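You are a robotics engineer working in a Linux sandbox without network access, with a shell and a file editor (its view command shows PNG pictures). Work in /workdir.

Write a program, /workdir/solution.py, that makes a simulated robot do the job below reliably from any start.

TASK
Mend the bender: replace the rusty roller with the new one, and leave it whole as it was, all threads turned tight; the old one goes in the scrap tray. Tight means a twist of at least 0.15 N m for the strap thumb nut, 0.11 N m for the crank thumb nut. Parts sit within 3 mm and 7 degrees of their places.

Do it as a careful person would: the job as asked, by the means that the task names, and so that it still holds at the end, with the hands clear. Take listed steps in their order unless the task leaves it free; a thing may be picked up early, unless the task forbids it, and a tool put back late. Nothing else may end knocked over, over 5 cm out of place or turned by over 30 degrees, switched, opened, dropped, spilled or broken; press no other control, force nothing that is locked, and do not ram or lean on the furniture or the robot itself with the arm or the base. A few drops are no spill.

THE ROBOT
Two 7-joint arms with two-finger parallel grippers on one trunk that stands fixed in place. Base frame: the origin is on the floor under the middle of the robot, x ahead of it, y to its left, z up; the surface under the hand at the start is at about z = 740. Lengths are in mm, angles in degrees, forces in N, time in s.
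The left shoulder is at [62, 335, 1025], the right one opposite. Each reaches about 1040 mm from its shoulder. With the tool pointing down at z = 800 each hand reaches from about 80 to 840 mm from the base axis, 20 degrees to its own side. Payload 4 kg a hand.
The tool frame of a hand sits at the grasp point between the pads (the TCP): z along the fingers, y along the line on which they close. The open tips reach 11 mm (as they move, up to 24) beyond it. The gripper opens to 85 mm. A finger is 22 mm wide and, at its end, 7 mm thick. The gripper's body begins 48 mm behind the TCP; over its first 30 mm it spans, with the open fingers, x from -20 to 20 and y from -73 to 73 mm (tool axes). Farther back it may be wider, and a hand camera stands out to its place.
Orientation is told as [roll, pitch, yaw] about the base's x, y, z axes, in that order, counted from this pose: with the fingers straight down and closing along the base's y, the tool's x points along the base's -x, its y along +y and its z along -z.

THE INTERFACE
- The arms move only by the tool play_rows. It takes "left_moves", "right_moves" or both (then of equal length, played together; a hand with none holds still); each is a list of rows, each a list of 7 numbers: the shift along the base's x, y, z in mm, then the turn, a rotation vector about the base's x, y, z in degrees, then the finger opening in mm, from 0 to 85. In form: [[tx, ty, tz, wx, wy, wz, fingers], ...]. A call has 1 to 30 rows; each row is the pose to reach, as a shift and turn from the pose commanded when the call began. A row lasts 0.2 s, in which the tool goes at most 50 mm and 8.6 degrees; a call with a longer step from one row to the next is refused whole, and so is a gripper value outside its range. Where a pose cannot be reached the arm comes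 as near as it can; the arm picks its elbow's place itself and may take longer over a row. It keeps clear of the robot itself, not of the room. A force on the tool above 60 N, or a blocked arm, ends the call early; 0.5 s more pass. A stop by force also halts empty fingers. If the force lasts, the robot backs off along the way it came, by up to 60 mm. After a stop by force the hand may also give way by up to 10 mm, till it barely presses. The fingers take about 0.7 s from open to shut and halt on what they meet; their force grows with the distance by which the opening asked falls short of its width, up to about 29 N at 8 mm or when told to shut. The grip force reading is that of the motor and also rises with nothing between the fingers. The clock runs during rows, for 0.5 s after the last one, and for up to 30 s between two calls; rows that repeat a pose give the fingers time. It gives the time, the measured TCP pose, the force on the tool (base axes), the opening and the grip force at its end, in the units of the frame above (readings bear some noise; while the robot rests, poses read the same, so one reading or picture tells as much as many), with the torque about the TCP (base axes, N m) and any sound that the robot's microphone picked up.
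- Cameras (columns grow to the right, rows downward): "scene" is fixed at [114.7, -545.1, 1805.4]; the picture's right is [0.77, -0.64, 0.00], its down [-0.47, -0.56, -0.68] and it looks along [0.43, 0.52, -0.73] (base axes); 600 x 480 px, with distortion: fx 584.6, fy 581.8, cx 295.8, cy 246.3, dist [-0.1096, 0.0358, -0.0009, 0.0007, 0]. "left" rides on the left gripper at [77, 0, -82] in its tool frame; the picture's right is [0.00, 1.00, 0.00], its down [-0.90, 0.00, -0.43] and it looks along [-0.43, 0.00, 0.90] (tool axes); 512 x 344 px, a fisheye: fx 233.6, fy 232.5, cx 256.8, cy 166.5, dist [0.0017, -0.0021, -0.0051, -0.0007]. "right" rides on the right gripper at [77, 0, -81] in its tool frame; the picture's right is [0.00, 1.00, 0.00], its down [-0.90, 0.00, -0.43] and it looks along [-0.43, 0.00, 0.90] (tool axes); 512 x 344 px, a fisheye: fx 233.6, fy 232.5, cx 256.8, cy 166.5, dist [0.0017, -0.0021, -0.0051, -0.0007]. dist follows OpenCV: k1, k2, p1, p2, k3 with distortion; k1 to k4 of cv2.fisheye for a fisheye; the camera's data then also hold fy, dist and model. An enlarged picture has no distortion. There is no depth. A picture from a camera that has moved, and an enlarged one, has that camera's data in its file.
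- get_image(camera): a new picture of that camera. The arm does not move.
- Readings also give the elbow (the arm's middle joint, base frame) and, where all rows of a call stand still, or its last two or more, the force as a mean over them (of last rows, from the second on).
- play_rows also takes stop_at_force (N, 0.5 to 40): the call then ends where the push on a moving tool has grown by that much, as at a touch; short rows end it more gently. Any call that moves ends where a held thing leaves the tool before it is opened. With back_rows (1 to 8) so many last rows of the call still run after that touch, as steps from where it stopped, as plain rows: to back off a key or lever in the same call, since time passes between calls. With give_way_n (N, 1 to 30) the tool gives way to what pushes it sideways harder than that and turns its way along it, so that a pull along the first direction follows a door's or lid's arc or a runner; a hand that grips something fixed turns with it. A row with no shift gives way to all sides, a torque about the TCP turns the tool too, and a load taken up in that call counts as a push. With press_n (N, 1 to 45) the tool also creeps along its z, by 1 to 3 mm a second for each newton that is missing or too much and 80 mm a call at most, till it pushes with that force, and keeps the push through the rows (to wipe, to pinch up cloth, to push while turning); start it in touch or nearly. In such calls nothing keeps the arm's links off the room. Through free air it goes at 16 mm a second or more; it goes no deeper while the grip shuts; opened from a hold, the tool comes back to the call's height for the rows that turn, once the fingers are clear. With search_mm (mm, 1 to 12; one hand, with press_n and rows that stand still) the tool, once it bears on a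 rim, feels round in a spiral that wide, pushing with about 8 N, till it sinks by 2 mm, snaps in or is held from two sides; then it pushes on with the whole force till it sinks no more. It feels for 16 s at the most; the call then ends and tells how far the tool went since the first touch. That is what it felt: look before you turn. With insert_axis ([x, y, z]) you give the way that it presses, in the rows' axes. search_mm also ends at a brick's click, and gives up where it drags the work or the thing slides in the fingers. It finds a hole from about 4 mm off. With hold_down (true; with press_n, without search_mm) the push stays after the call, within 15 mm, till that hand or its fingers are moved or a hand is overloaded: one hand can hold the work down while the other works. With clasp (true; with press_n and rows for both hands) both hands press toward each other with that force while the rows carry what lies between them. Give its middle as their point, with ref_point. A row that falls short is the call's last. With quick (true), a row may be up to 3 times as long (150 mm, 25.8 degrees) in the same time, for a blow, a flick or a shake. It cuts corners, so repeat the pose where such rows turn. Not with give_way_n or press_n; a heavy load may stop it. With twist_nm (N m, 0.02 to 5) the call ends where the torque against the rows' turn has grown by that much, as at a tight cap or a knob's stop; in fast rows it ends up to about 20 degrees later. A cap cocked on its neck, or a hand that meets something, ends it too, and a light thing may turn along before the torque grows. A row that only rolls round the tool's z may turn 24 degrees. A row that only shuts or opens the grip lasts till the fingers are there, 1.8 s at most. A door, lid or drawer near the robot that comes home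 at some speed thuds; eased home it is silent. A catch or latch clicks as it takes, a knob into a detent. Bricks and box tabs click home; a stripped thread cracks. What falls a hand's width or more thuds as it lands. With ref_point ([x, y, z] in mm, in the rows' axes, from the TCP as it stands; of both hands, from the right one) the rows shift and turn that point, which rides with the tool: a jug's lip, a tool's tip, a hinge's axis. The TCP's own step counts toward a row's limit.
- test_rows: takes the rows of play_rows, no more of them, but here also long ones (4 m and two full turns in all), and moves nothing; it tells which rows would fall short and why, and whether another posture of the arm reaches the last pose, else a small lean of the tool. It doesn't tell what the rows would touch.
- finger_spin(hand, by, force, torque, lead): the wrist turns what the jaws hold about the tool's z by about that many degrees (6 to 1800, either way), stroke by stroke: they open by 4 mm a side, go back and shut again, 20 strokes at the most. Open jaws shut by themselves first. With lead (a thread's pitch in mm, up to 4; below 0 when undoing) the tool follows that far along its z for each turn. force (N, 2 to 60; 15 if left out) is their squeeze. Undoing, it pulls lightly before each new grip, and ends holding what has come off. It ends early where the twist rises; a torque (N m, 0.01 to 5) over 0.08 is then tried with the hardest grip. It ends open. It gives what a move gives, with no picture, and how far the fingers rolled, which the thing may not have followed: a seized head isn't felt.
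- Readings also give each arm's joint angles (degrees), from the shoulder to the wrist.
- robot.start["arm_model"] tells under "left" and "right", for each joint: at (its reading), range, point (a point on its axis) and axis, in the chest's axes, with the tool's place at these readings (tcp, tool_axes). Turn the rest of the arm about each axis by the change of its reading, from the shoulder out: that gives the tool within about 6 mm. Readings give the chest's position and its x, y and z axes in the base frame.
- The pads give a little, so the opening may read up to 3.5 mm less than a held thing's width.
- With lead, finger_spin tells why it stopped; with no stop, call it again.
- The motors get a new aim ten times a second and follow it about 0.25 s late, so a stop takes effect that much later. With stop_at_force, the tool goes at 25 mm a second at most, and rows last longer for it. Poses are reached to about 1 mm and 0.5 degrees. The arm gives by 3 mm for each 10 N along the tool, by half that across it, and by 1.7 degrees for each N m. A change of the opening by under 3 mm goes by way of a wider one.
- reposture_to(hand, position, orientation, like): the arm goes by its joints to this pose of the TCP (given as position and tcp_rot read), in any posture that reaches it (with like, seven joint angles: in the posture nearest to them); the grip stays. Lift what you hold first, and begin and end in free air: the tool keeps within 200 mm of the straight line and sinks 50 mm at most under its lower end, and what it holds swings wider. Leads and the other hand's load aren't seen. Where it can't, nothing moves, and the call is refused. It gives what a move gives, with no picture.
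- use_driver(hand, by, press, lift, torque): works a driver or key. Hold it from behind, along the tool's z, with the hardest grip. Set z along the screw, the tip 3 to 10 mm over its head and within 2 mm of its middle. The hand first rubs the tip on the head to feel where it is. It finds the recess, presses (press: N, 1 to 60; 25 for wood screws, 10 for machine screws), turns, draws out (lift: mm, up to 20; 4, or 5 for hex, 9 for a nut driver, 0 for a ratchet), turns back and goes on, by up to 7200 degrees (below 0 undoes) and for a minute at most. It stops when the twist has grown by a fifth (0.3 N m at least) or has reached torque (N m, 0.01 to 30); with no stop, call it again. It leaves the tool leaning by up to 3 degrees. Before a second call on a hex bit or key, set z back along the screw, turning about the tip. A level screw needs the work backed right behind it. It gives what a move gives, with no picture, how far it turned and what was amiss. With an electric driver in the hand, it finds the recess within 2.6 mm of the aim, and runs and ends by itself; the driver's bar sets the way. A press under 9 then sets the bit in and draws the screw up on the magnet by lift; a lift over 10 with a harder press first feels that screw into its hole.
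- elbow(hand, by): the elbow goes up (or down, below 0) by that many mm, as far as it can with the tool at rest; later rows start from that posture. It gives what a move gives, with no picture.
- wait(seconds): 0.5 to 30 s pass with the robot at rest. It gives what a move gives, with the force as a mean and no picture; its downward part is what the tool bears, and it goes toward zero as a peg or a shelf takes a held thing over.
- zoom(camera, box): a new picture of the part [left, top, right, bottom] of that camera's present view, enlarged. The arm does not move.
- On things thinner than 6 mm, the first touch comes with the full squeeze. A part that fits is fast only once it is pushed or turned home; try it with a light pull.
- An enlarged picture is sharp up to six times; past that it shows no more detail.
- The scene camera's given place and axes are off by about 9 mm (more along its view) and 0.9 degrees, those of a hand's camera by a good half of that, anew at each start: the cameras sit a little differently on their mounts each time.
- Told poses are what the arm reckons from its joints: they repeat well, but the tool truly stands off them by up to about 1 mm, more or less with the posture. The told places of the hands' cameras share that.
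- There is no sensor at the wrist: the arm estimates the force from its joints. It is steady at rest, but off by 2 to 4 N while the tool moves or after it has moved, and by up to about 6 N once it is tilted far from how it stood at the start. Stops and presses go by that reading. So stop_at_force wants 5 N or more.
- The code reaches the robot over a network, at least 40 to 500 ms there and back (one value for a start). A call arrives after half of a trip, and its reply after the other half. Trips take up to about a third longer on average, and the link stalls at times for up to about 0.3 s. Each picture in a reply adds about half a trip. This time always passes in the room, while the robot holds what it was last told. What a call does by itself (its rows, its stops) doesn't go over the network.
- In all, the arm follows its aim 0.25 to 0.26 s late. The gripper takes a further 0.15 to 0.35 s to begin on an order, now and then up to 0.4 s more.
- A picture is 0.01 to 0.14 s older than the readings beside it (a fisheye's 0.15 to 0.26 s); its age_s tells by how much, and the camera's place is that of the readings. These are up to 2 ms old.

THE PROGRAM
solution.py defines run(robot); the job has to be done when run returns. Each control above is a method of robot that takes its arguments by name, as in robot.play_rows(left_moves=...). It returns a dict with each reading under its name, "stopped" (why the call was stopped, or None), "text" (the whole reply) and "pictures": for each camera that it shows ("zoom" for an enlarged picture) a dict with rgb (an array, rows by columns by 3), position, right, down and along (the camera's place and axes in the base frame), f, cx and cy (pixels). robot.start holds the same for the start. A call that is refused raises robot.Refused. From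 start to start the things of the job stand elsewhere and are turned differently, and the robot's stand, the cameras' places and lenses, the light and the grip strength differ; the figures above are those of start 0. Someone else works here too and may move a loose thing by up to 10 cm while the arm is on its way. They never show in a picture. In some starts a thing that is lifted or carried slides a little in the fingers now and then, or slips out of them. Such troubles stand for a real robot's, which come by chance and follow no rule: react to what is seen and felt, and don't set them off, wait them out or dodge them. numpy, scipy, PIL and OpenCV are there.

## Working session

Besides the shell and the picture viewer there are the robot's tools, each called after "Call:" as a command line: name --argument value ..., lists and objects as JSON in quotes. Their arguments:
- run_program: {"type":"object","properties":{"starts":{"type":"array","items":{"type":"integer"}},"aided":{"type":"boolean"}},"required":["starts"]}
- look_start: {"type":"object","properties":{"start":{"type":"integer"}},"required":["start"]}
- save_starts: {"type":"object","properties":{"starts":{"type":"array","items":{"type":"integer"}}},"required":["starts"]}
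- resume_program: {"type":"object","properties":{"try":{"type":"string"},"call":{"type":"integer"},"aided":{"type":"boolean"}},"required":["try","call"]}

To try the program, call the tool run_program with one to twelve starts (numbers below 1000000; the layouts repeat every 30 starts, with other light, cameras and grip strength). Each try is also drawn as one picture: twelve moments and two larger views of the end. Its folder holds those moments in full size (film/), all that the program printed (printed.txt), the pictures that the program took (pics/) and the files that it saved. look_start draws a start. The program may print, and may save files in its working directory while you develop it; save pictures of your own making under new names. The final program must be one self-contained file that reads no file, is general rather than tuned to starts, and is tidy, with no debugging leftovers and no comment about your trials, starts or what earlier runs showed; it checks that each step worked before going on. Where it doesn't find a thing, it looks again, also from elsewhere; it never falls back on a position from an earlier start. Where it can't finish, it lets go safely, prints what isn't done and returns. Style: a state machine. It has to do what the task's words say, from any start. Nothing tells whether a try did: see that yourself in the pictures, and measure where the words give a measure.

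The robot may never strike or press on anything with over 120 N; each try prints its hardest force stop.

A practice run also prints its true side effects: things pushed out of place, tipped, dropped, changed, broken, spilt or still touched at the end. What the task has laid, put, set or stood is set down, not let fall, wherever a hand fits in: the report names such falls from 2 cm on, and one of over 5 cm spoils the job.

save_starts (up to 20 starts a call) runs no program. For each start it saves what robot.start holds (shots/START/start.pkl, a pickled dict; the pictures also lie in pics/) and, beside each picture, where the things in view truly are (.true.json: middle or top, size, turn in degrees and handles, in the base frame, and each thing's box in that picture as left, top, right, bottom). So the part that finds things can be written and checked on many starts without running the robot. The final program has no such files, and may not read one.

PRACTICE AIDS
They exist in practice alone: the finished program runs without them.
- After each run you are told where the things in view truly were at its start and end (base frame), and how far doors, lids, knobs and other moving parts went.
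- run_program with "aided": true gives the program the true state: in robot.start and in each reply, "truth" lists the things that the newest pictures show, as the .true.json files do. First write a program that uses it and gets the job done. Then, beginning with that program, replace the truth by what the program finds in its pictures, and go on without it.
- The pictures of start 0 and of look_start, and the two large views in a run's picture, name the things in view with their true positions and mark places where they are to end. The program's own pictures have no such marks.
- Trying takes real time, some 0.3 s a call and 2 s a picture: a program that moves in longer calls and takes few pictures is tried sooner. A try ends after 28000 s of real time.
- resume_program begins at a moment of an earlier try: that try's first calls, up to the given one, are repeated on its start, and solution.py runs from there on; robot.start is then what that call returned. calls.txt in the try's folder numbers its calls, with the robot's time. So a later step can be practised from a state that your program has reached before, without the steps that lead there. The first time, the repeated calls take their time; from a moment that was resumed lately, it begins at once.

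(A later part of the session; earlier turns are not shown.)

```bash
cd /workdir && cat src/0_head.py src/a_geom.py src/b_view.py
```

```text
"""Mends the bender: takes it apart, swaps the rusty roller for the new one and builds it up again.

The left arm does the work. Its camera finds things by laying the outlines of simple models on the
pictures' edges. Poses are 4x4 matrices in the base frame; lengths are in mm, angles in degrees.
A hand's pose has its origin at the TCP, z up along the tool, y along the closing line and the camera at -x.
"""
import functools
import itertools
import math

import cv2
import numpy as np
from scipy.ndimage import maximum_filter1d
from scipy.spatial import cKDTree
from scipy.spatial.transform import Rotation

BENCH = 740.0       # height of the bench
TIP = 23.8          # how far the nearly shut fingers reach beyond the TCP
PLAY = 13           # how much wider than a part the fingers open to go round it
WRIST = 309.5       # from the TCP back to the wrist
UPPER_ARM, FOREARM = 420, 316
REACH = 265, 722    # usable distance of the wrist from the shoulder
LEAN = -35, 50      # how far the hand can lean near the bench; above 0 the camera is lifted
TWIST = -70, 180    # a stroke's ends, as the hand's yaw from its natural one
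TURNS = 6           # turns of a thumb nut from the thread's start to its seat
CRANK_DRAG = 5      # how far the tightening nut turns the crank along
SKIN = 0.25         # depth within a solid from which it hides a point
EDGE = 0.025        # contrast of a faint edge
DARK = 25           # brightness below which a picture is mostly grain


# ---------------------------------------------------------------- geometry

def turn(axis, degrees):
    """4x4 rotation about a named axis."""
    T = np.eye(4)
    T[:3, :3] = Rotation.from_euler(axis, degrees, degrees=True).as_matrix()
    return T


def shift(x=0.0, y=0.0, z=0.0):
    T = np.eye(4)
    T[:3, 3] = x, y, z
    return T


def small_motion(q):
    """4x4 from a shift (mm) and a rotation vector (degrees)."""
    T = shift(*q[:3])
    T[:3, :3] = Rotation.from_rotvec(q[3:6], degrees=True).as_matrix()
    return T


def raised(T, height):
    return shift(z=height) @ T


def apply(T, points):
    return np.asarray(points, float) @ T[:3, :3].T + T[:3, 3]


def rotvec(T):
    return Rotation.from_matrix(T[:3, :3]).as_rotvec(degrees=True)


def yaw_of(T):
    return math.degrees(math.atan2(T[1, 0] - T[0, 1], T[0, 0] + T[1, 1]))


def heading(vector):
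    return math.degrees(math.atan2(vector[1], vector[0]))


def tilt_of(T):
    return math.degrees(math.acos(np.clip(T[2, 2], -1, 1)))


def lean_of(hand):
    """How far a hand leans about its closing line; above 0 the camera is lifted."""
    return math.degrees(math.atan2(-hand[2, 0], hand[2, 2]))


def apart(A, B):
    """Level distance between two poses."""
    return float(np.linalg.norm(A[:2, 3] - B[:2, 3]))


def wrap(degrees, period=360.0):
    return (degrees + period / 2) % period - period / 2


def grid(*axes):
    return np.stack(np.meshgrid(*axes, indexing="ij"), -1).reshape(-1, len(axes))


def span(half, step):
    n = round(half / step)
    return np.arange(-n, n + 1) * step


def line(a, b, spacing):
    """Points along a segment, and their tangents."""
    a, b = np.array(a, float), np.array(b, float)
    length = np.linalg.norm(b - a)
    n = max(2, round(length / spacing))
    return a + (np.arange(n)[:, None] + 0.5) / n * (b - a), np.tile((b - a) / length, (n, 1))


def circle(r, centre, spacing):
    """Points along a level circle, and their tangents."""
    a = np.linspace(0, 2 * np.pi, max(12, round(2 * np.pi * r / spacing)), endpoint=False)
    return (np.c_[r * np.cos(a), r * np.sin(a), 0 * a] + centre, np.c_[-np.sin(a), np.cos(a), 0 * a])


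def slab(start, way, low, high):
    """Range of t for which start + t * way lies between low and high."""
    way = np.where(np.abs(way) < 1e-9, 1e-9, way)
    a, b = (low - start) / way, (high - start) / way
    return np.minimum(a, b), np.maximum(a, b)


class Ring:
    """A circular edge on a level face: a bore's mouth or a marking."""

    def __init__(self, r, z, x=0.0, y=0.0):
        self.r, self.centre = r, (x, y, z)

    def edges(self, eye, spacing):
        return [circle(self.r, self.centre, spacing)]

    def hides(self, points, eye):
        return np.zeros(len(points), bool)

    def fill(self, spacing):
        return np.empty((0, 3))


class Cylinder:
    """An upright cylinder; rims names the heights at which it shows a circular edge."""

    def __init__(self, r, low, high, x=0.0, y=0.0, rims=None, sides=True):
        self.r, self.low, self.high, self.xy = r, low, high, np.array([x, y])
        self.rims, self.sides = (low, high) if rims is None else rims, sides

    def edges(self, eye, spacing):
        found = [circle(self.r, (*self.xy, z), spacing) for z in self.rims]
        to_eye = eye[:2] - self.xy
        far = np.linalg.norm(to_eye)
        if self.sides and far > 1.5 * self.r:
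            for side in (-1, 1):
                a = math.atan2(to_eye[1], to_eye[0]) + side * math.acos(self.r / far)
                xy = self.xy + self.r * np.array([math.cos(a), math.sin(a)])
                found.append(line((*xy, self.low), (*xy, self.high), spacing))
        return found

    def hides(self, points, eye):
        way, p = eye - points, points[:, :2] - self.xy
        t0, t1 = slab(points[:, 2], way[:, 2], self.low + SKIN, self.high - SKIN)
        a = (way[:, :2] ** 2).sum(1) + 1e-9
        b = (p * way[:, :2]).sum(1)
        root = np.sqrt(np.maximum(b * b - a * ((p * p).sum(1) - (self.r - SKIN) ** 2), 0))
        return np.maximum(np.maximum(t0, (-b - root) / a), 0) < np.minimum(t1, (root - b) / a)

    def fill(self, spacing):
        heights = np.linspace(self.low, self.high, 2 + int((self.high - self.low) / spacing))
        return np.vstack([circle(self.r, (*self.xy, z), spacing)[0] for z in heights])


class Box:
    """A box along the axes that shows the edges of its top, or of a side where it is seen from there."""

    def __init__(self, low, high):
        self.low, self.high = np.array(low, float), np.array(high, float)
        self.corners = grid(*zip(self.low, self.high))

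    def edges(self, eye, spacing):
        beyond = (eye - np.clip(eye, self.low, self.high)) * (1, 1, 3)
        axis = np.abs(beyond).argmax()
        level = (self.high if beyond[axis] > 0 else self.low)[axis]
        face = self.corners[self.corners[:, axis] == level][[0, 1, 3, 2]]
        return [line(a, b, spacing) for a, b in zip(face, np.roll(face, 1, 0))]

    def hides(self, points, eye):
        t0, t1 = slab(points, eye - points, self.low + SKIN, self.high - SKIN)
        return np.maximum(t0.max(1), 0) < t1.min(1)

    def fill(self, spacing):
        return grid(*(np.linspace(a, b, 2 + int((b - a) / spacing)) for a, b in zip(self.low, self.high)))

    def distance(self, points):
        """To the nearest of the points; below 0 where one is inside."""
        beyond = np.maximum(self.low - points, points - self.high)
        return (np.linalg.norm(np.maximum(beyond, 0), axis=1) + np.minimum(beyond.max(1), 0)).min()


class Wall(Box):
    """A box that shows only the outer edge of its top."""

    def edges(self, eye, spacing):
        return [max(super().edges(eye, spacing), key=lambda edge: np.abs(edge[0][:, :2]).max(1).mean())]


def corners(boxes):
    return np.vstack([box.corners for box in boxes])


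def outline(solids, T, eye, spacing, others=()):
    """The edges of solids at pose T that the eye sees: points and tangents in the solids' frame.

    others lists (solids, pose) of things that may hide them.
    """
    local_eye = apply(np.linalg.inv(T), eye)
    pieces = [e for s in solids for e in s.edges(local_eye, spacing)]
    points, tangents = np.vstack([p for p, _ in pieces]), np.vstack([t for _, t in pieces])
    seen = np.ones(len(points), bool)
    for group, pose in [(solids, T), *others]:
        back = np.linalg.inv(pose)
        there, eye_there = apply(back @ T, points), apply(back, eye)
        for solid in group:
            seen &= ~solid.hides(there, eye_there)
    return points[seen], tangents[seen]


# ---------------------------------------------------------------- pictures

FINE = 2, 1.5, 1, 0.7, 0.5, 0.5     # shrinking reaches of a fit
GOOD_FIT = 0.6                      # share of an outline that has to lie on edges


def good_fit(pose):
    """The models are truest from above, so less is asked of a thing on its side."""
    return GOOD_FIT - 0.1 * (abs(pose[2, 2]) < 0.7)


def told_camera(picture):
    pose = shift(*picture["position"])
    pose[:3, :3] = Rotation.from_matrix(np.c_[picture["right"], picture["down"], picture["along"]]).as_matrix()
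    return pose


class View:
    """A picture of the hand's camera; mount is the camera's pose on the hand.

    in_hand lists (solids, pose) of the fingers and of what they hold, which hide other things.
    """

    def __init__(self, picture, hand, mount, in_hand=()):
        self.rgb = np.ascontiguousarray(picture["rgb"][:, :, :3])
        self.hand, self.pose, self.in_hand = hand, hand @ mount, in_hand
        self.focal = np.array([picture["f"], picture.get("fy", picture["f"])])
        self.centre = np.array([picture["cx"], picture["cy"]])
        self.fisheye = picture.get("model") == "fisheye"
        self.dist = picture.get("dist")

    @property
    def eye(self):
        return self.pose[:3, 3]

    def project(self, points):
        p = (np.asarray(points, float) - self.eye) @ self.pose[:3, :3]
        if not self.fisheye:
            return self.centre + self.focal * p[..., :2] / np.maximum(p[..., 2:], 1e-3)
        r = np.maximum(np.hypot(p[..., 0], p[..., 1]), 1e-9)
        angle = np.minimum(np.arctan2(r, p[..., 2]), 1.4)
        angle = angle * (1 + sum(k * angle ** (2 * i + 2) for i, k in enumerate(self.dist)))
        return self.centre + self.focal * p[..., :2] * (angle / r)[..., None]

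    def shows(self, pixels):
        inside = ((pixels > 2) & (pixels < np.array(self.rgb.shape[1::-1]) - 3)).all(-1)
        if self.fisheye:
            inside &= np.linalg.norm((pixels - self.centre) / self.focal, axis=-1) < 1.05
        return inside

    def scale(self, point):
        """Pixels to the mm at a point."""
        across = np.cross(point - self.eye, self.pose[:3, 1])
        return np.linalg.norm(self.project(point + across / np.linalg.norm(across)) - self.project(point))

    def smooth(self):
        return cv2.GaussianBlur(self.rgb.astype(np.float32), (0, 0), 0.9)

    def tone(self):
        """Log colour, in which an edge is as strong in the shade as in the light."""
        return np.log(self.smooth + DARK)

    def slopes(self):
        """Edge direction, as a doubled angle, times the edge's strength squared."""
        gx, gy = (cv2.Sobel(self.tone, cv2.CV_32F, *d, scale=1 / 8) for d in ((1, 0), (0, 1)))
        return np.dstack([(gx * gx - gy * gy).sum(2), 2 * (gx * gy).sum(2)])

    def edge_field(self, reach):
        """The slopes spread over reach pixels, with all clear edges alike in strength."""
        field = cv2.GaussianBlur(self.slopes, (0, 0), max(reach / 2, 0.6)) * max(reach / 2, 1)
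        return field / (np.linalg.norm(field, axis=2, keepdims=True) + EDGE ** 2)

    def normals(self, points, tangents):
        pixels = self.project(points)
        along = self.project(points + 0.2 * tangents) - pixels
        along /= np.linalg.norm(along, axis=-1, keepdims=True) + 1e-9
        return pixels, np.stack([-along[..., 1], along[..., 0]], -1)

    def nearest_edges(self, pixels, normals, reach):
        """For each pixel, the offset to the best edge along its normal, and that edge's weight."""
        reach = max(reach, 2.0)
        steps, along = span(reach + 1, 0.5), normals[:, ::-1] * (1, -1)
        at = pixels[:, None] + steps[:, None] * normals[:, None]
        profile = np.mean([cv2.remap(self.smooth, (at + k * along[:, None]).astype(np.float32), None,
                                     cv2.INTER_LINEAR, borderMode=cv2.BORDER_REPLICATE)
                           for k in span(3, 1.5)], 0)
        slope = np.linalg.norm(profile[:, 2:] - profile[:, :-2], axis=2)
        left, mid, right, steps = slope[:, :-2], slope[:, 1:-1], slope[:, 2:], steps[2:-2]
        contrast = mid / (profile[:, 2:-2].mean(2) + DARK)
        merit = np.where((mid >= left) & (mid > right), contrast / (contrast + 3 * EDGE), 0)
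        merit = merit * np.exp(-0.5 * (steps / (0.6 * reach)) ** 2)
        best = np.arange(len(pixels)), merit.argmax(1)
        left, mid, right, contrast = left[best], mid[best], right[best], contrast[best]
        offset = steps[best[1]] + 0.25 * (right - left) / np.maximum(2 * mid - left - right, 1e-6)
        weight = contrast ** 2 / (contrast ** 2 + EDGE ** 2) * (merit[best] > 0)
        return np.where(merit[best] > 0, offset, 0), weight


def sample(image, pixels):
    at = np.rint(pixels).astype(int)
    return image[np.clip(at[..., 1], 0, image.shape[0] - 1), np.clip(at[..., 0], 0, image.shape[1] - 1)]


def moved(T, motion):
    """T after a shift and a turn about its own origin, both told along the base's axes."""
    return shift(*T[:3, 3]) @ small_motion(motion) @ shift(*-T[:3, 3]) @ T


def rate_poses(view, solids, T, motions, reach, others=()):
    """How well the outline lies on the picture's edges after each of the motions."""
    points, tangents = outline(solids, T, view.eye, max(2.0, reach), [*others, *view.in_hand])
    if len(points) < 8:
        return np.zeros(len(motions))
    field, marks = view.edge_field(reach * view.scale(T[:3, 3])), []
    for batch in np.array_split(motions, 1 + len(motions) // 2000):
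        R = (Rotation.from_rotvec(batch[:, 3:], degrees=True).as_matrix() @ T[:3, :3]).transpose(0, 2, 1)
        pixels, n = view.normals(points @ R + (T[:3, 3] + batch[:, :3])[:, None], tangents @ R)
        f = sample(field, pixels)
        match = f[..., 0] * (n[..., 0] ** 2 - n[..., 1] ** 2) + f[..., 1] * 2 * n[..., 0] * n[..., 1]
        marks.append((match * view.shows(pixels)).mean(1))
    return np.concatenate(marks)


def fit_edges(place, sigma, reaches, spacing=1.0):
    """Fits parameters so that outlines lie on the pictures' edges.

    place(q) sets the views' cameras and lists (view, solids, pose, others); sigma tells how far each
    parameter may be from 0 (0: held). Gives the parameters and the share of the outline that is met.
    """
    sigma = np.array(sigma, float)
    free, q = np.flatnonzero(sigma), np.zeros(len(sigma))
    for reach in reaches:
        models, normals, targets, weights, scales = {}, [], [], [], []
        for index, (view, solids, T, others) in enumerate(place(q)):
            points, tangents = outline(solids, T, view.eye, spacing, others)
            pixels, n = view.normals(apply(T, points), tangents @ T[:3, :3].T)
            keep = view.shows(pixels)
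            if keep.sum() < 8:
                continue
            scale = view.scale(T[:3, 3])
            offset, weight = view.nearest_edges(pixels[keep], n[keep], reach * scale)
            models[index] = points[keep]
            normals.append(n[keep])
            targets.append((pixels[keep] * n[keep]).sum(1) + offset)
            weights.append(weight)
            scales.append(np.full(len(weight), scale))
        if not models:
            return q, 0.0
        normals, targets, weights, scales = map(np.concatenate, (normals, targets, weights, scales))

        def misfit(q):
            pixels = np.vstack([view.project(apply(T, models[index]))
                                for index, (view, _, T, _) in enumerate(place(q)) if index in models])
            return ((pixels * normals).sum(1) - targets) / scales

        error = misfit(q)
        J = np.stack([(misfit(q + 0.01 * e) - error) / 0.01 for e in np.eye(len(q))[free]], 1)
        step = np.zeros(len(free))
        for _ in range(6):
            w = weights * spacing / (1 + ((error + J @ step) / (0.35 * reach)) ** 2)
            step = -np.linalg.solve((J.T * w) @ J + np.diag(sigma[free] ** -2.0),
                                    (J.T * w) @ error + q[free] / sigma[free] ** 2)
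        q[free] += step
    near = np.abs(misfit(q)) < np.maximum(0.9 * reaches[-1], 1 / scales)
    return q, float(np.mean(near * weights))


def fit_pose(views, solids, T, sigma, reaches, others=()):
    """Refines a pose by a small motion about its origin; gives it with the share of the outline that is met."""
    def place(q):
        return [(view, solids, moved(T, q), [*others, *view.in_hand]) for view in views]

    q, met = fit_edges(place, sigma, reaches)
    return moved(T, q), met


def shown(views, shape, pose, others=()):
    """The length of a shape's outline that the views can see."""
    return sum(len(outline(shape.solids, pose, view.eye, 1.0, others)[0]) for view in views)


def level_motions(half, step, yaws=(0,)):
    return grid(span(half, step), span(half, step), [0], [0], [0], yaws)


def colour_mark(view, shape, poses):
    """How well the shape's colour stands out from its surroundings at each of the poses, from 0 to 1."""
    shade = view.tone @ shape.colour.astype(np.float32)
    found, seen = [], np.ones(len(poses), bool)
    for points in (shape.inside, shape.outside):
        pixels = view.project(points @ poses[:, :3, :3].transpose(0, 2, 1) + poses[:, None, :3, 3])
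        found.append(sample(shade, pixels))
        seen &= view.shows(pixels).mean(1) > 0.8
    inside, outside = found
    contrast = np.maximum(inside.mean(1) - 0.5 * inside.std(1) - np.quantile(outside, 0.65, axis=1), 0)
    return np.tanh(1.5 * contrast) * seen


def likely_poses(view, shape, spots, others=(), count=16):
    """Where a shape may stand on one of the spots: (mark, pose), the best first."""
    attitudes, found = shape.turned(shape.rests[0]), []
    poses = np.repeat(attitudes, len(spots), 0)
    poses[:, :3, 3] += np.tile(spots, (len(attitudes), 1))
    batches = np.array_split(poses, 1 + len(poses) // 20000)
    marks = np.concatenate([colour_mark(view, shape, batch) for batch in batches])
    for _ in range(count):
        guess, colour = poses[marks.argmax()], marks.max()
        if colour < 0.25:
            break
        marks[(np.linalg.norm(poses[:, :3, 3] - guess[:3, 3], axis=1) < 20)
              & ((poses[:, :3, :3] * guess[:3, :3]).sum((1, 2)) > 2.7)] = 0
        motions = level_motions(12, 2, span(15 * bool(shape.period), 3))
        edges = rate_poses(view, shape.solids, guess, motions, 3.0, others)
        found.append((colour * edges.max(), moved(guess, motions[edges.argmax()])))
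    return sorted(found, key=lambda entry: -entry[0])


def changed_spots(view, earlier, spots, colour):
    """Those of the spots near which a view has more of a colour than an earlier one."""
    pixels = [v.project(spots + (0, 0, 6)) for v in (view, earlier)]
    gain = (sample(view.tone, pixels[0]) - sample(earlier.tone, pixels[1])) @ colour
    changed = spots[(gain > np.median(gain) + 0.35) & view.shows(pixels[0]) & earlier.shows(pixels[1])]
    return spots[cKDTree(changed).query_ball_point(spots, 14, return_length=True) >= 15]
```

```bash
cd /workdir && cat src/c_things.py src/d_arm.py
```

```text
# ---------------------------------------------------------------- the things

class Shape:
    """What a thing looks like and where it is gripped; its origin is the middle of its foot.

    colour weighs the log of red, green and blue so that the points inside stand out from those outside
    by about 1. After a turn by period it looks the same (0: round). rests are the ways in which it may lie,
    the upright one first; it is set down in that one, or in landing. The pads bear on one of the contacts,
    along its y, and their tips reach depth beyond it; the opening then reads about width.
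    Its edges show within slack of the solids' ones.
    """

    def __init__(self, solids, colour, inside, outside, period=0, rests=(np.eye(4),), landing=None,
                 contacts=(), depth=0, width=0, slack=0.5):
        self.solids, self.colour, self.inside, self.outside = solids, np.array(colour), inside, outside
        self.period, self.slack, self.contacts, self.depth, self.width = period, slack, contacts, depth, width
        self.points = np.vstack([solid.fill(6) for solid in solids])
        self.rests = [self.grounded(rest) for rest in rests]
        self.landing = rests[0] if landing is None else landing

    def middle(self, T):
        return apply(T, (self.points.min(0) + self.points.max(0)) / 2)

    def lowest(self, T):
        return min(apply(T, self.points)[:, 2].min(), T[2, 3])

    def grounded(self, T):
        """T shifted so that the shape lies on the origin."""
        return shift(*-self.middle(T)[:2], -self.lowest(T)) @ T

    def turned(self, rest):
        """A rest in all the directions that look different."""
        period = self.period if abs(rest[2, 2]) > 0.99 else 360
        return [turn("z", yaw) @ rest for yaw in range(0, period or 1, 12)]


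def around(r, z, x=0.0):
    return circle(r, (x, 0, z), r * 0.6)[0]


def thumb_nut(r, collar, bore, colour):
    solids = [Cylinder(collar, 0, 5.3, rims=(0,)), Cylinder(r, 5.3, 15), Ring(bore, 15), Ring(bore, 0)]
    return Shape(solids, colour, around(0.62 * r, 12), around(r + 8, 8),
                 rests=[turn("y", tilt) for tilt in (0, 50, 90, 135, 180)],
                 contacts=[shift(z=10)], depth=7, width=1.93 * r)


def roller(colour):
    solids = [Cylinder(17.9, 0.2, 6.2), Cylinder(17.9, 9.6, 15.2), Cylinder(8, 0.2, 50.4, rims=(50.4,)),
              Ring(7, 52), Ring(4.28, 52), Ring(4.28, 0)]
    return Shape(solids, colour, np.vstack([around(13, 11), around(5.5, 45)]), around(27, 8),
                 rests=[turn("y", tilt) for tilt in (0, 90, 105)], contacts=[shift(z=41)], depth=11, width=15)


def strap(**gripping):
    solids = [Box((-70.6, -14.6, 0.3), (70.6, 14.6, 7.9)), Ring(8.85, 7.9), Ring(3.85, 7.9, 58), Ring(3.85, 7.9, -58)]
    rests = [turn("y", slope) @ turn("x", roll) for slope, roll in ((0, 0), (18, 0), (0, 45), (0, 90), (12, 90))]
    return Shape(solids, (1.0, 0, 1.5), grid([-45, -22, 22, 45, 66], [-8, 8], [8]), grid([-55, 0, 55], [-25, 25], [4]),
                 period=180, rests=rests, **gripping)


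RED_NUT = thumb_nut(14.7, 8, 4.28, (2.2, -2.2, 0))
BLACK_NUT = thumb_nut(12.25, 7, 3.29, (-2.2, 0, 0))
BRASS_ROLLER = roller((0, 2.0, -2.0))
RUSTY_ROLLER = roller((3.0, -3.0, 0))
STRAP = strap(contacts=[shift(z=4)], depth=2.7, width=29.5)
STRAP_ON_EDGE = strap(contacts=[shift(x, 0, 4) @ turn("x", 90) for x in (0, -25, 25, -50, 50)], depth=1, width=8,
                      landing=turn("x", 62))
CRANK = Shape(
    [Cylinder(12, 0, 14), Ring(4.28, 14), Box((10, -6.8, 3.5), (68, 6.8, 9)),
     Cylinder(6.2, 11, 18, 62, rims=(11,), sides=False), Cylinder(8.5, 18, 37, 62, rims=(35,))],
    (0, -2.2, 0), np.vstack([around(8, 10)[::2], grid([18, 26, 34, 42], [0], [8]), grid([59, 65], [0], [22, 32])]),
    np.vstack([grid([22, 40], [-17, 17], [-4, 20]), [(0, 21, -8), (0, -21, 22), (-21, 0, 7), (82, 0, 20)]]),
    period=360, rests=[turn("y", 3), turn("x", 88), turn("x", -88)],
    contacts=[shift(30, 0, 7), shift(62, 0, 28) @ turn("z", 90)], depth=5, width=13.5)
TRAY = Shape(
    [Wall((-46, y, 0), (46, y + 3, 28.5)) for y in (-55, 52)]
    + [Wall((x, -46, 0), (x + 3, 46, 28.5)) for x in (-55, 52)],
    (1.6, -1.6, 0), grid([-44, 0, 44], [-44, 0, 44], [20]),
    np.vstack([grid([-68, 68], [-35, 35], [15]), grid([-35, 35], [-68, 68], [15])]), period=90, slack=1.2)
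TRAY_FLOOR = Box((-52, -52, 0), (52, 52, 4))
# The bender's fixed frame has its origin on the bench under the spindle.
FRAME_STEPS = [Box((-72.5, -99, 0), (36.5, 99, 20)), Box((-61.4, -84, 20), (25, 84, 32)),
               Cylinder(13, 32, 48, -32.5, -30), Cylinder(13, 32, 48, -32.5, 30)]
FRAME = Shape(
    FRAME_STEPS + [Cylinder(4, 32, 109, rims=())] + [Ring(r, 48, -32.5, y) for r in (6.5, 10.5) for y in (-30, 30)]
    + [solid for y in (-58, 58) for solid in (Cylinder(8, 32, 54, 0, y), Cylinder(3, 54, 72, 0, y, rims=()))],
    (-4.0, 4.0, 0), grid([-52, -40, -28], [-74, -60, 60, 74], [32]),
    np.vstack([grid([-45, -20, 10], [-92, 92], [20]), [(0, 0, 113), (-60, 0, 120)]]), period=360)

ON_BENDER, JAMMED, LOOSE, LOST = "on the bender", "jammed", "loose", "lost"
IN_HAND, IN_TRAY = "in the hand", "in the tray"


class Thing:
    """A thing of the job. A part has its seat in the bender's frame, on a pin whose top is at the height pin."""

    def __init__(self, name, shape, where=LOOSE, seat=None, pin=0, pitch=0, tight=0):
        self.name, self.shape, self.where, self.seat, self.pin = name, shape, where, seat, pin
        self.pitch, self.tight = pitch, tight
        self.pose = None
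        self.checked = self.doubted = False
        self.mishaps = self.takes = 0


def finger_boxes(opening, inset=0.0):
    """The two fingers in the hand's frame."""
    inner = opening / 2 - inset
    steps = [(11, 8, -TIP, -14), (11, 18, -14, 14), (19, 36, 14, 48)]
    return [Box((-x, y, low), (x, y + thick, high)) for x, thick, low, high in steps for y in (inner, -inner - thick)]


HAND_BODY = [Box((-20, -73, 48), (20, 73, 78)), Box((-45, -52, 70), (45, 52, 300)),
             Box((-108, -22, 68), (-45, 22, 125))]


# ---------------------------------------------------------------- the arm

class Trouble(Exception):
    """A step did not work out."""


def hand_pose(reply, side="left"):
    pose = shift(*reply[side + "_position"])
    pose[:3, :3] = Rotation.from_euler("xyz", reply[side + "_tcp_rot"], degrees=True).as_matrix()
    return pose


def row(start, end, opening):
    return [*map(float, end[:3, 3] - start[:3, 3]), *map(float, rotvec(end @ np.linalg.inv(start))), float(opening)]


class Arm:
    """The left arm: aim is the pose last commanded, pose the one last measured."""

    def __init__(self, robot):
        self.robot, start = robot, robot.start
        self.shoulder = start["chest position"] + np.dot(start["arm_model"]["left"]["point"][1], start["chest axes"])
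        self.opening = 85.0
        self.read(start)
        self.aim = self.pose
        self.lens = start["pictures"]["left"]
        self.mount = np.linalg.inv(self.pose) @ told_camera(self.lens)

    def read(self, reply):
        self.pose, self.stopped = hand_pose(reply), reply["stopped"]
        self.width, self.torque = reply["left_grip_width"], reply["left_torque"][2]

    def natural_yaw(self, T):
        """The yaw at which the last joint is at its middle: the camera is on the far side."""
        return 180 + heading(T[:3, 3] - self.shoulder)

    def twist(self, T):
        return wrap(yaw_of(T) - self.natural_yaw(T) - 65) + 65

    def posture(self, hand):
        """With the elbow upright: the forearm's roll, the wrist's bend, the last joint's twist and the elbow's y."""
        wrist = apply(hand, (0, 0, WRIST)) - self.shoulder
        far, swing = np.linalg.norm(wrist), heading(wrist)
        if not REACH[0] < far < REACH[1]:
            return (math.inf,) * 4
        dip = math.acos((FOREARM ** 2 + far ** 2 - UPPER_ARM ** 2) / (2 * FOREARM * far)) - math.asin(wrist[2] / far)
        R = (turn("z", 180 + swing) @ turn("y", 90 - math.degrees(dip))).T @ hand
        elbow = self.shoulder[1] + wrist[1] - FOREARM * math.cos(dip) * math.sin(math.radians(swing))
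        return heading(-R[:, 2]), tilt_of(R), wrap(heading((R[2, 0], -R[2, 1])) - 65) + 65, elbow

    def facing(self, T, twist=0.0, lean=0.0):
        """The hand at T's place; a lean above 0 lifts the camera."""
        return shift(*T[:3, 3]) @ turn("z", self.natural_yaw(T) + twist) @ turn("y", lean)

    def path(self, start, end, step=45.0):
        """Poses a row apart; the hand never turns through the last joint's stop."""
        ends = []
        for T in (start, end):
            yaw = self.natural_yaw(T) + self.twist(T)
            ends.append(np.r_[T[:3, 3], rotvec(T @ turn("z", -yaw)), yaw])
        change = ends[1] - ends[0]
        count = max(np.linalg.norm(change[:3]) / step, (np.linalg.norm(change[3:6]) + abs(change[6])) / 8)
        return [small_motion(q) @ turn("z", q[6]) for q in np.linspace(*ends, 2 + int(count))[1:]]

    def send(self, rows, end, **options):
        self.read(self.robot.play_rows(left_moves=rows, **options))
        self.aim, self.opening = self.pose if self.stopped else end, rows[-1][6]
        if self.stopped and not options:
            raise Trouble(f"the arm was stopped ({self.stopped})")

    def play(self, poses, opening=None, **options):
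        opening = self.opening if opening is None else opening
        for first in range(0, len(poses), 20):
            batch = poses[first:first + 20]
            self.send([row(self.aim, T, opening) for T in batch], batch[-1], **options)
            if self.stopped:
                break

    def go(self, *corners, opening=None, step=45.0):
        """Moves through free air and comes to rest."""
        poses = [self.aim]
        for corner in corners:
            if not np.allclose(corner, poses[-1], atol=1e-3):
                poses += self.path(poses[-1], corner, step)
        self.play(poses[1:] + poses[-1:], opening)

    def home_in(self, target):
        """Comes down on target in short steps that take out the arm's error without reversing its joints."""
        for height, gain in ((6, 1.0), (3, 0.7), (0, 0.6)):
            error = np.array(row(self.aim, self.pose, 0)[:6])
            self.aim = moved(self.aim, gain * error)
            self.play(self.path(self.aim, raised(target, height)))

    def feel(self, target, force):
        """Moves slowly toward target till something resists; tells whether something did."""
        self.play(self.path(self.aim, target, step=5.0), stop_at_force=force)
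        return bool(self.stopped)

    def feel_for_hole(self):
        self.send([[0.0] * 7] * 2, self.aim, press_n=8, search_mm=4, insert_axis=[0, 0, -1])
        self.aim = self.pose

    def set_fingers(self, opening):
        self.play([self.aim], opening)

    def roll(self, angle, rise=0.0, step=24.0, opening=None, **options):
        """Turns the upright hand about its own axis; the fingers go to opening first."""
        rows = [] if opening is None else [[0.0] * 6 + [float(opening)]]
        opening = self.opening if opening is None else opening
        shares = np.linspace(0, 1, 1 + math.ceil(abs(angle) / step))[1:]
        rows += [[0.0, 0.0, float(rise * k), 0.0, 0.0, float(angle * k), float(opening)] for k in shares]
        self.send(rows, raised(self.aim, rise) @ turn("z", angle), **options)

    def straighten(self, target):
        """Goes to target with the elbow upright and the last joint at its middle, or else as the arm stands."""
        like = [float(180 - self.natural_yaw(target)), 40, 0, 80, 0, 60, 0]
        angles = Rotation.from_matrix(target[:3, :3]).as_euler("xyz", degrees=True)
        try:
            self.read(self.robot.reposture_to(hand="left", position=target[:3, 3].tolist(),
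                                              orientation=angles.tolist(), like=like))
        except self.robot.Refused:
            self.go(target)
        self.aim = self.pose
        if self.stopped:
            raise Trouble(f"the arm was stopped ({self.stopped})")

    def picture(self, points=None):
        """The camera's whole view, or an enlargement of the part of it that holds the points."""
        if points is None:
            return self.robot.get_image(camera="left")["pictures"]["left"]
        pixels = View(self.lens, self.pose, self.mount).project(points)
        size = np.array(self.lens["rgb"].shape[1::-1])
        half = np.clip(np.ptp(pixels, axis=0).max() / 2 + 14, 44, 150)
        middle = np.clip((pixels.min(0) + pixels.max(0)) / 2, half, size - half)
        box = [int(v) for v in (*(middle - half), *(middle + half))]
        return self.robot.zoom(camera="left", box=box)["pictures"]["zoom"]


def park_right_arm(robot):
    """Takes the right hand out of the way, turning its last joint away from the stop."""
    start = hand_pose(robot.start, "right")
    way = np.array([350, -340, 1100]) - start[:3, 3]
    yaw = -math.copysign(40, robot.start["right_joint angles"][6])
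    shares = np.linspace(0, 1, 7 + int(np.linalg.norm(way) / 45))[1:]
    robot.play_rows(right_moves=[[*map(float, way * k), 0, 0, float(yaw * k), 85] for k in shares])
```

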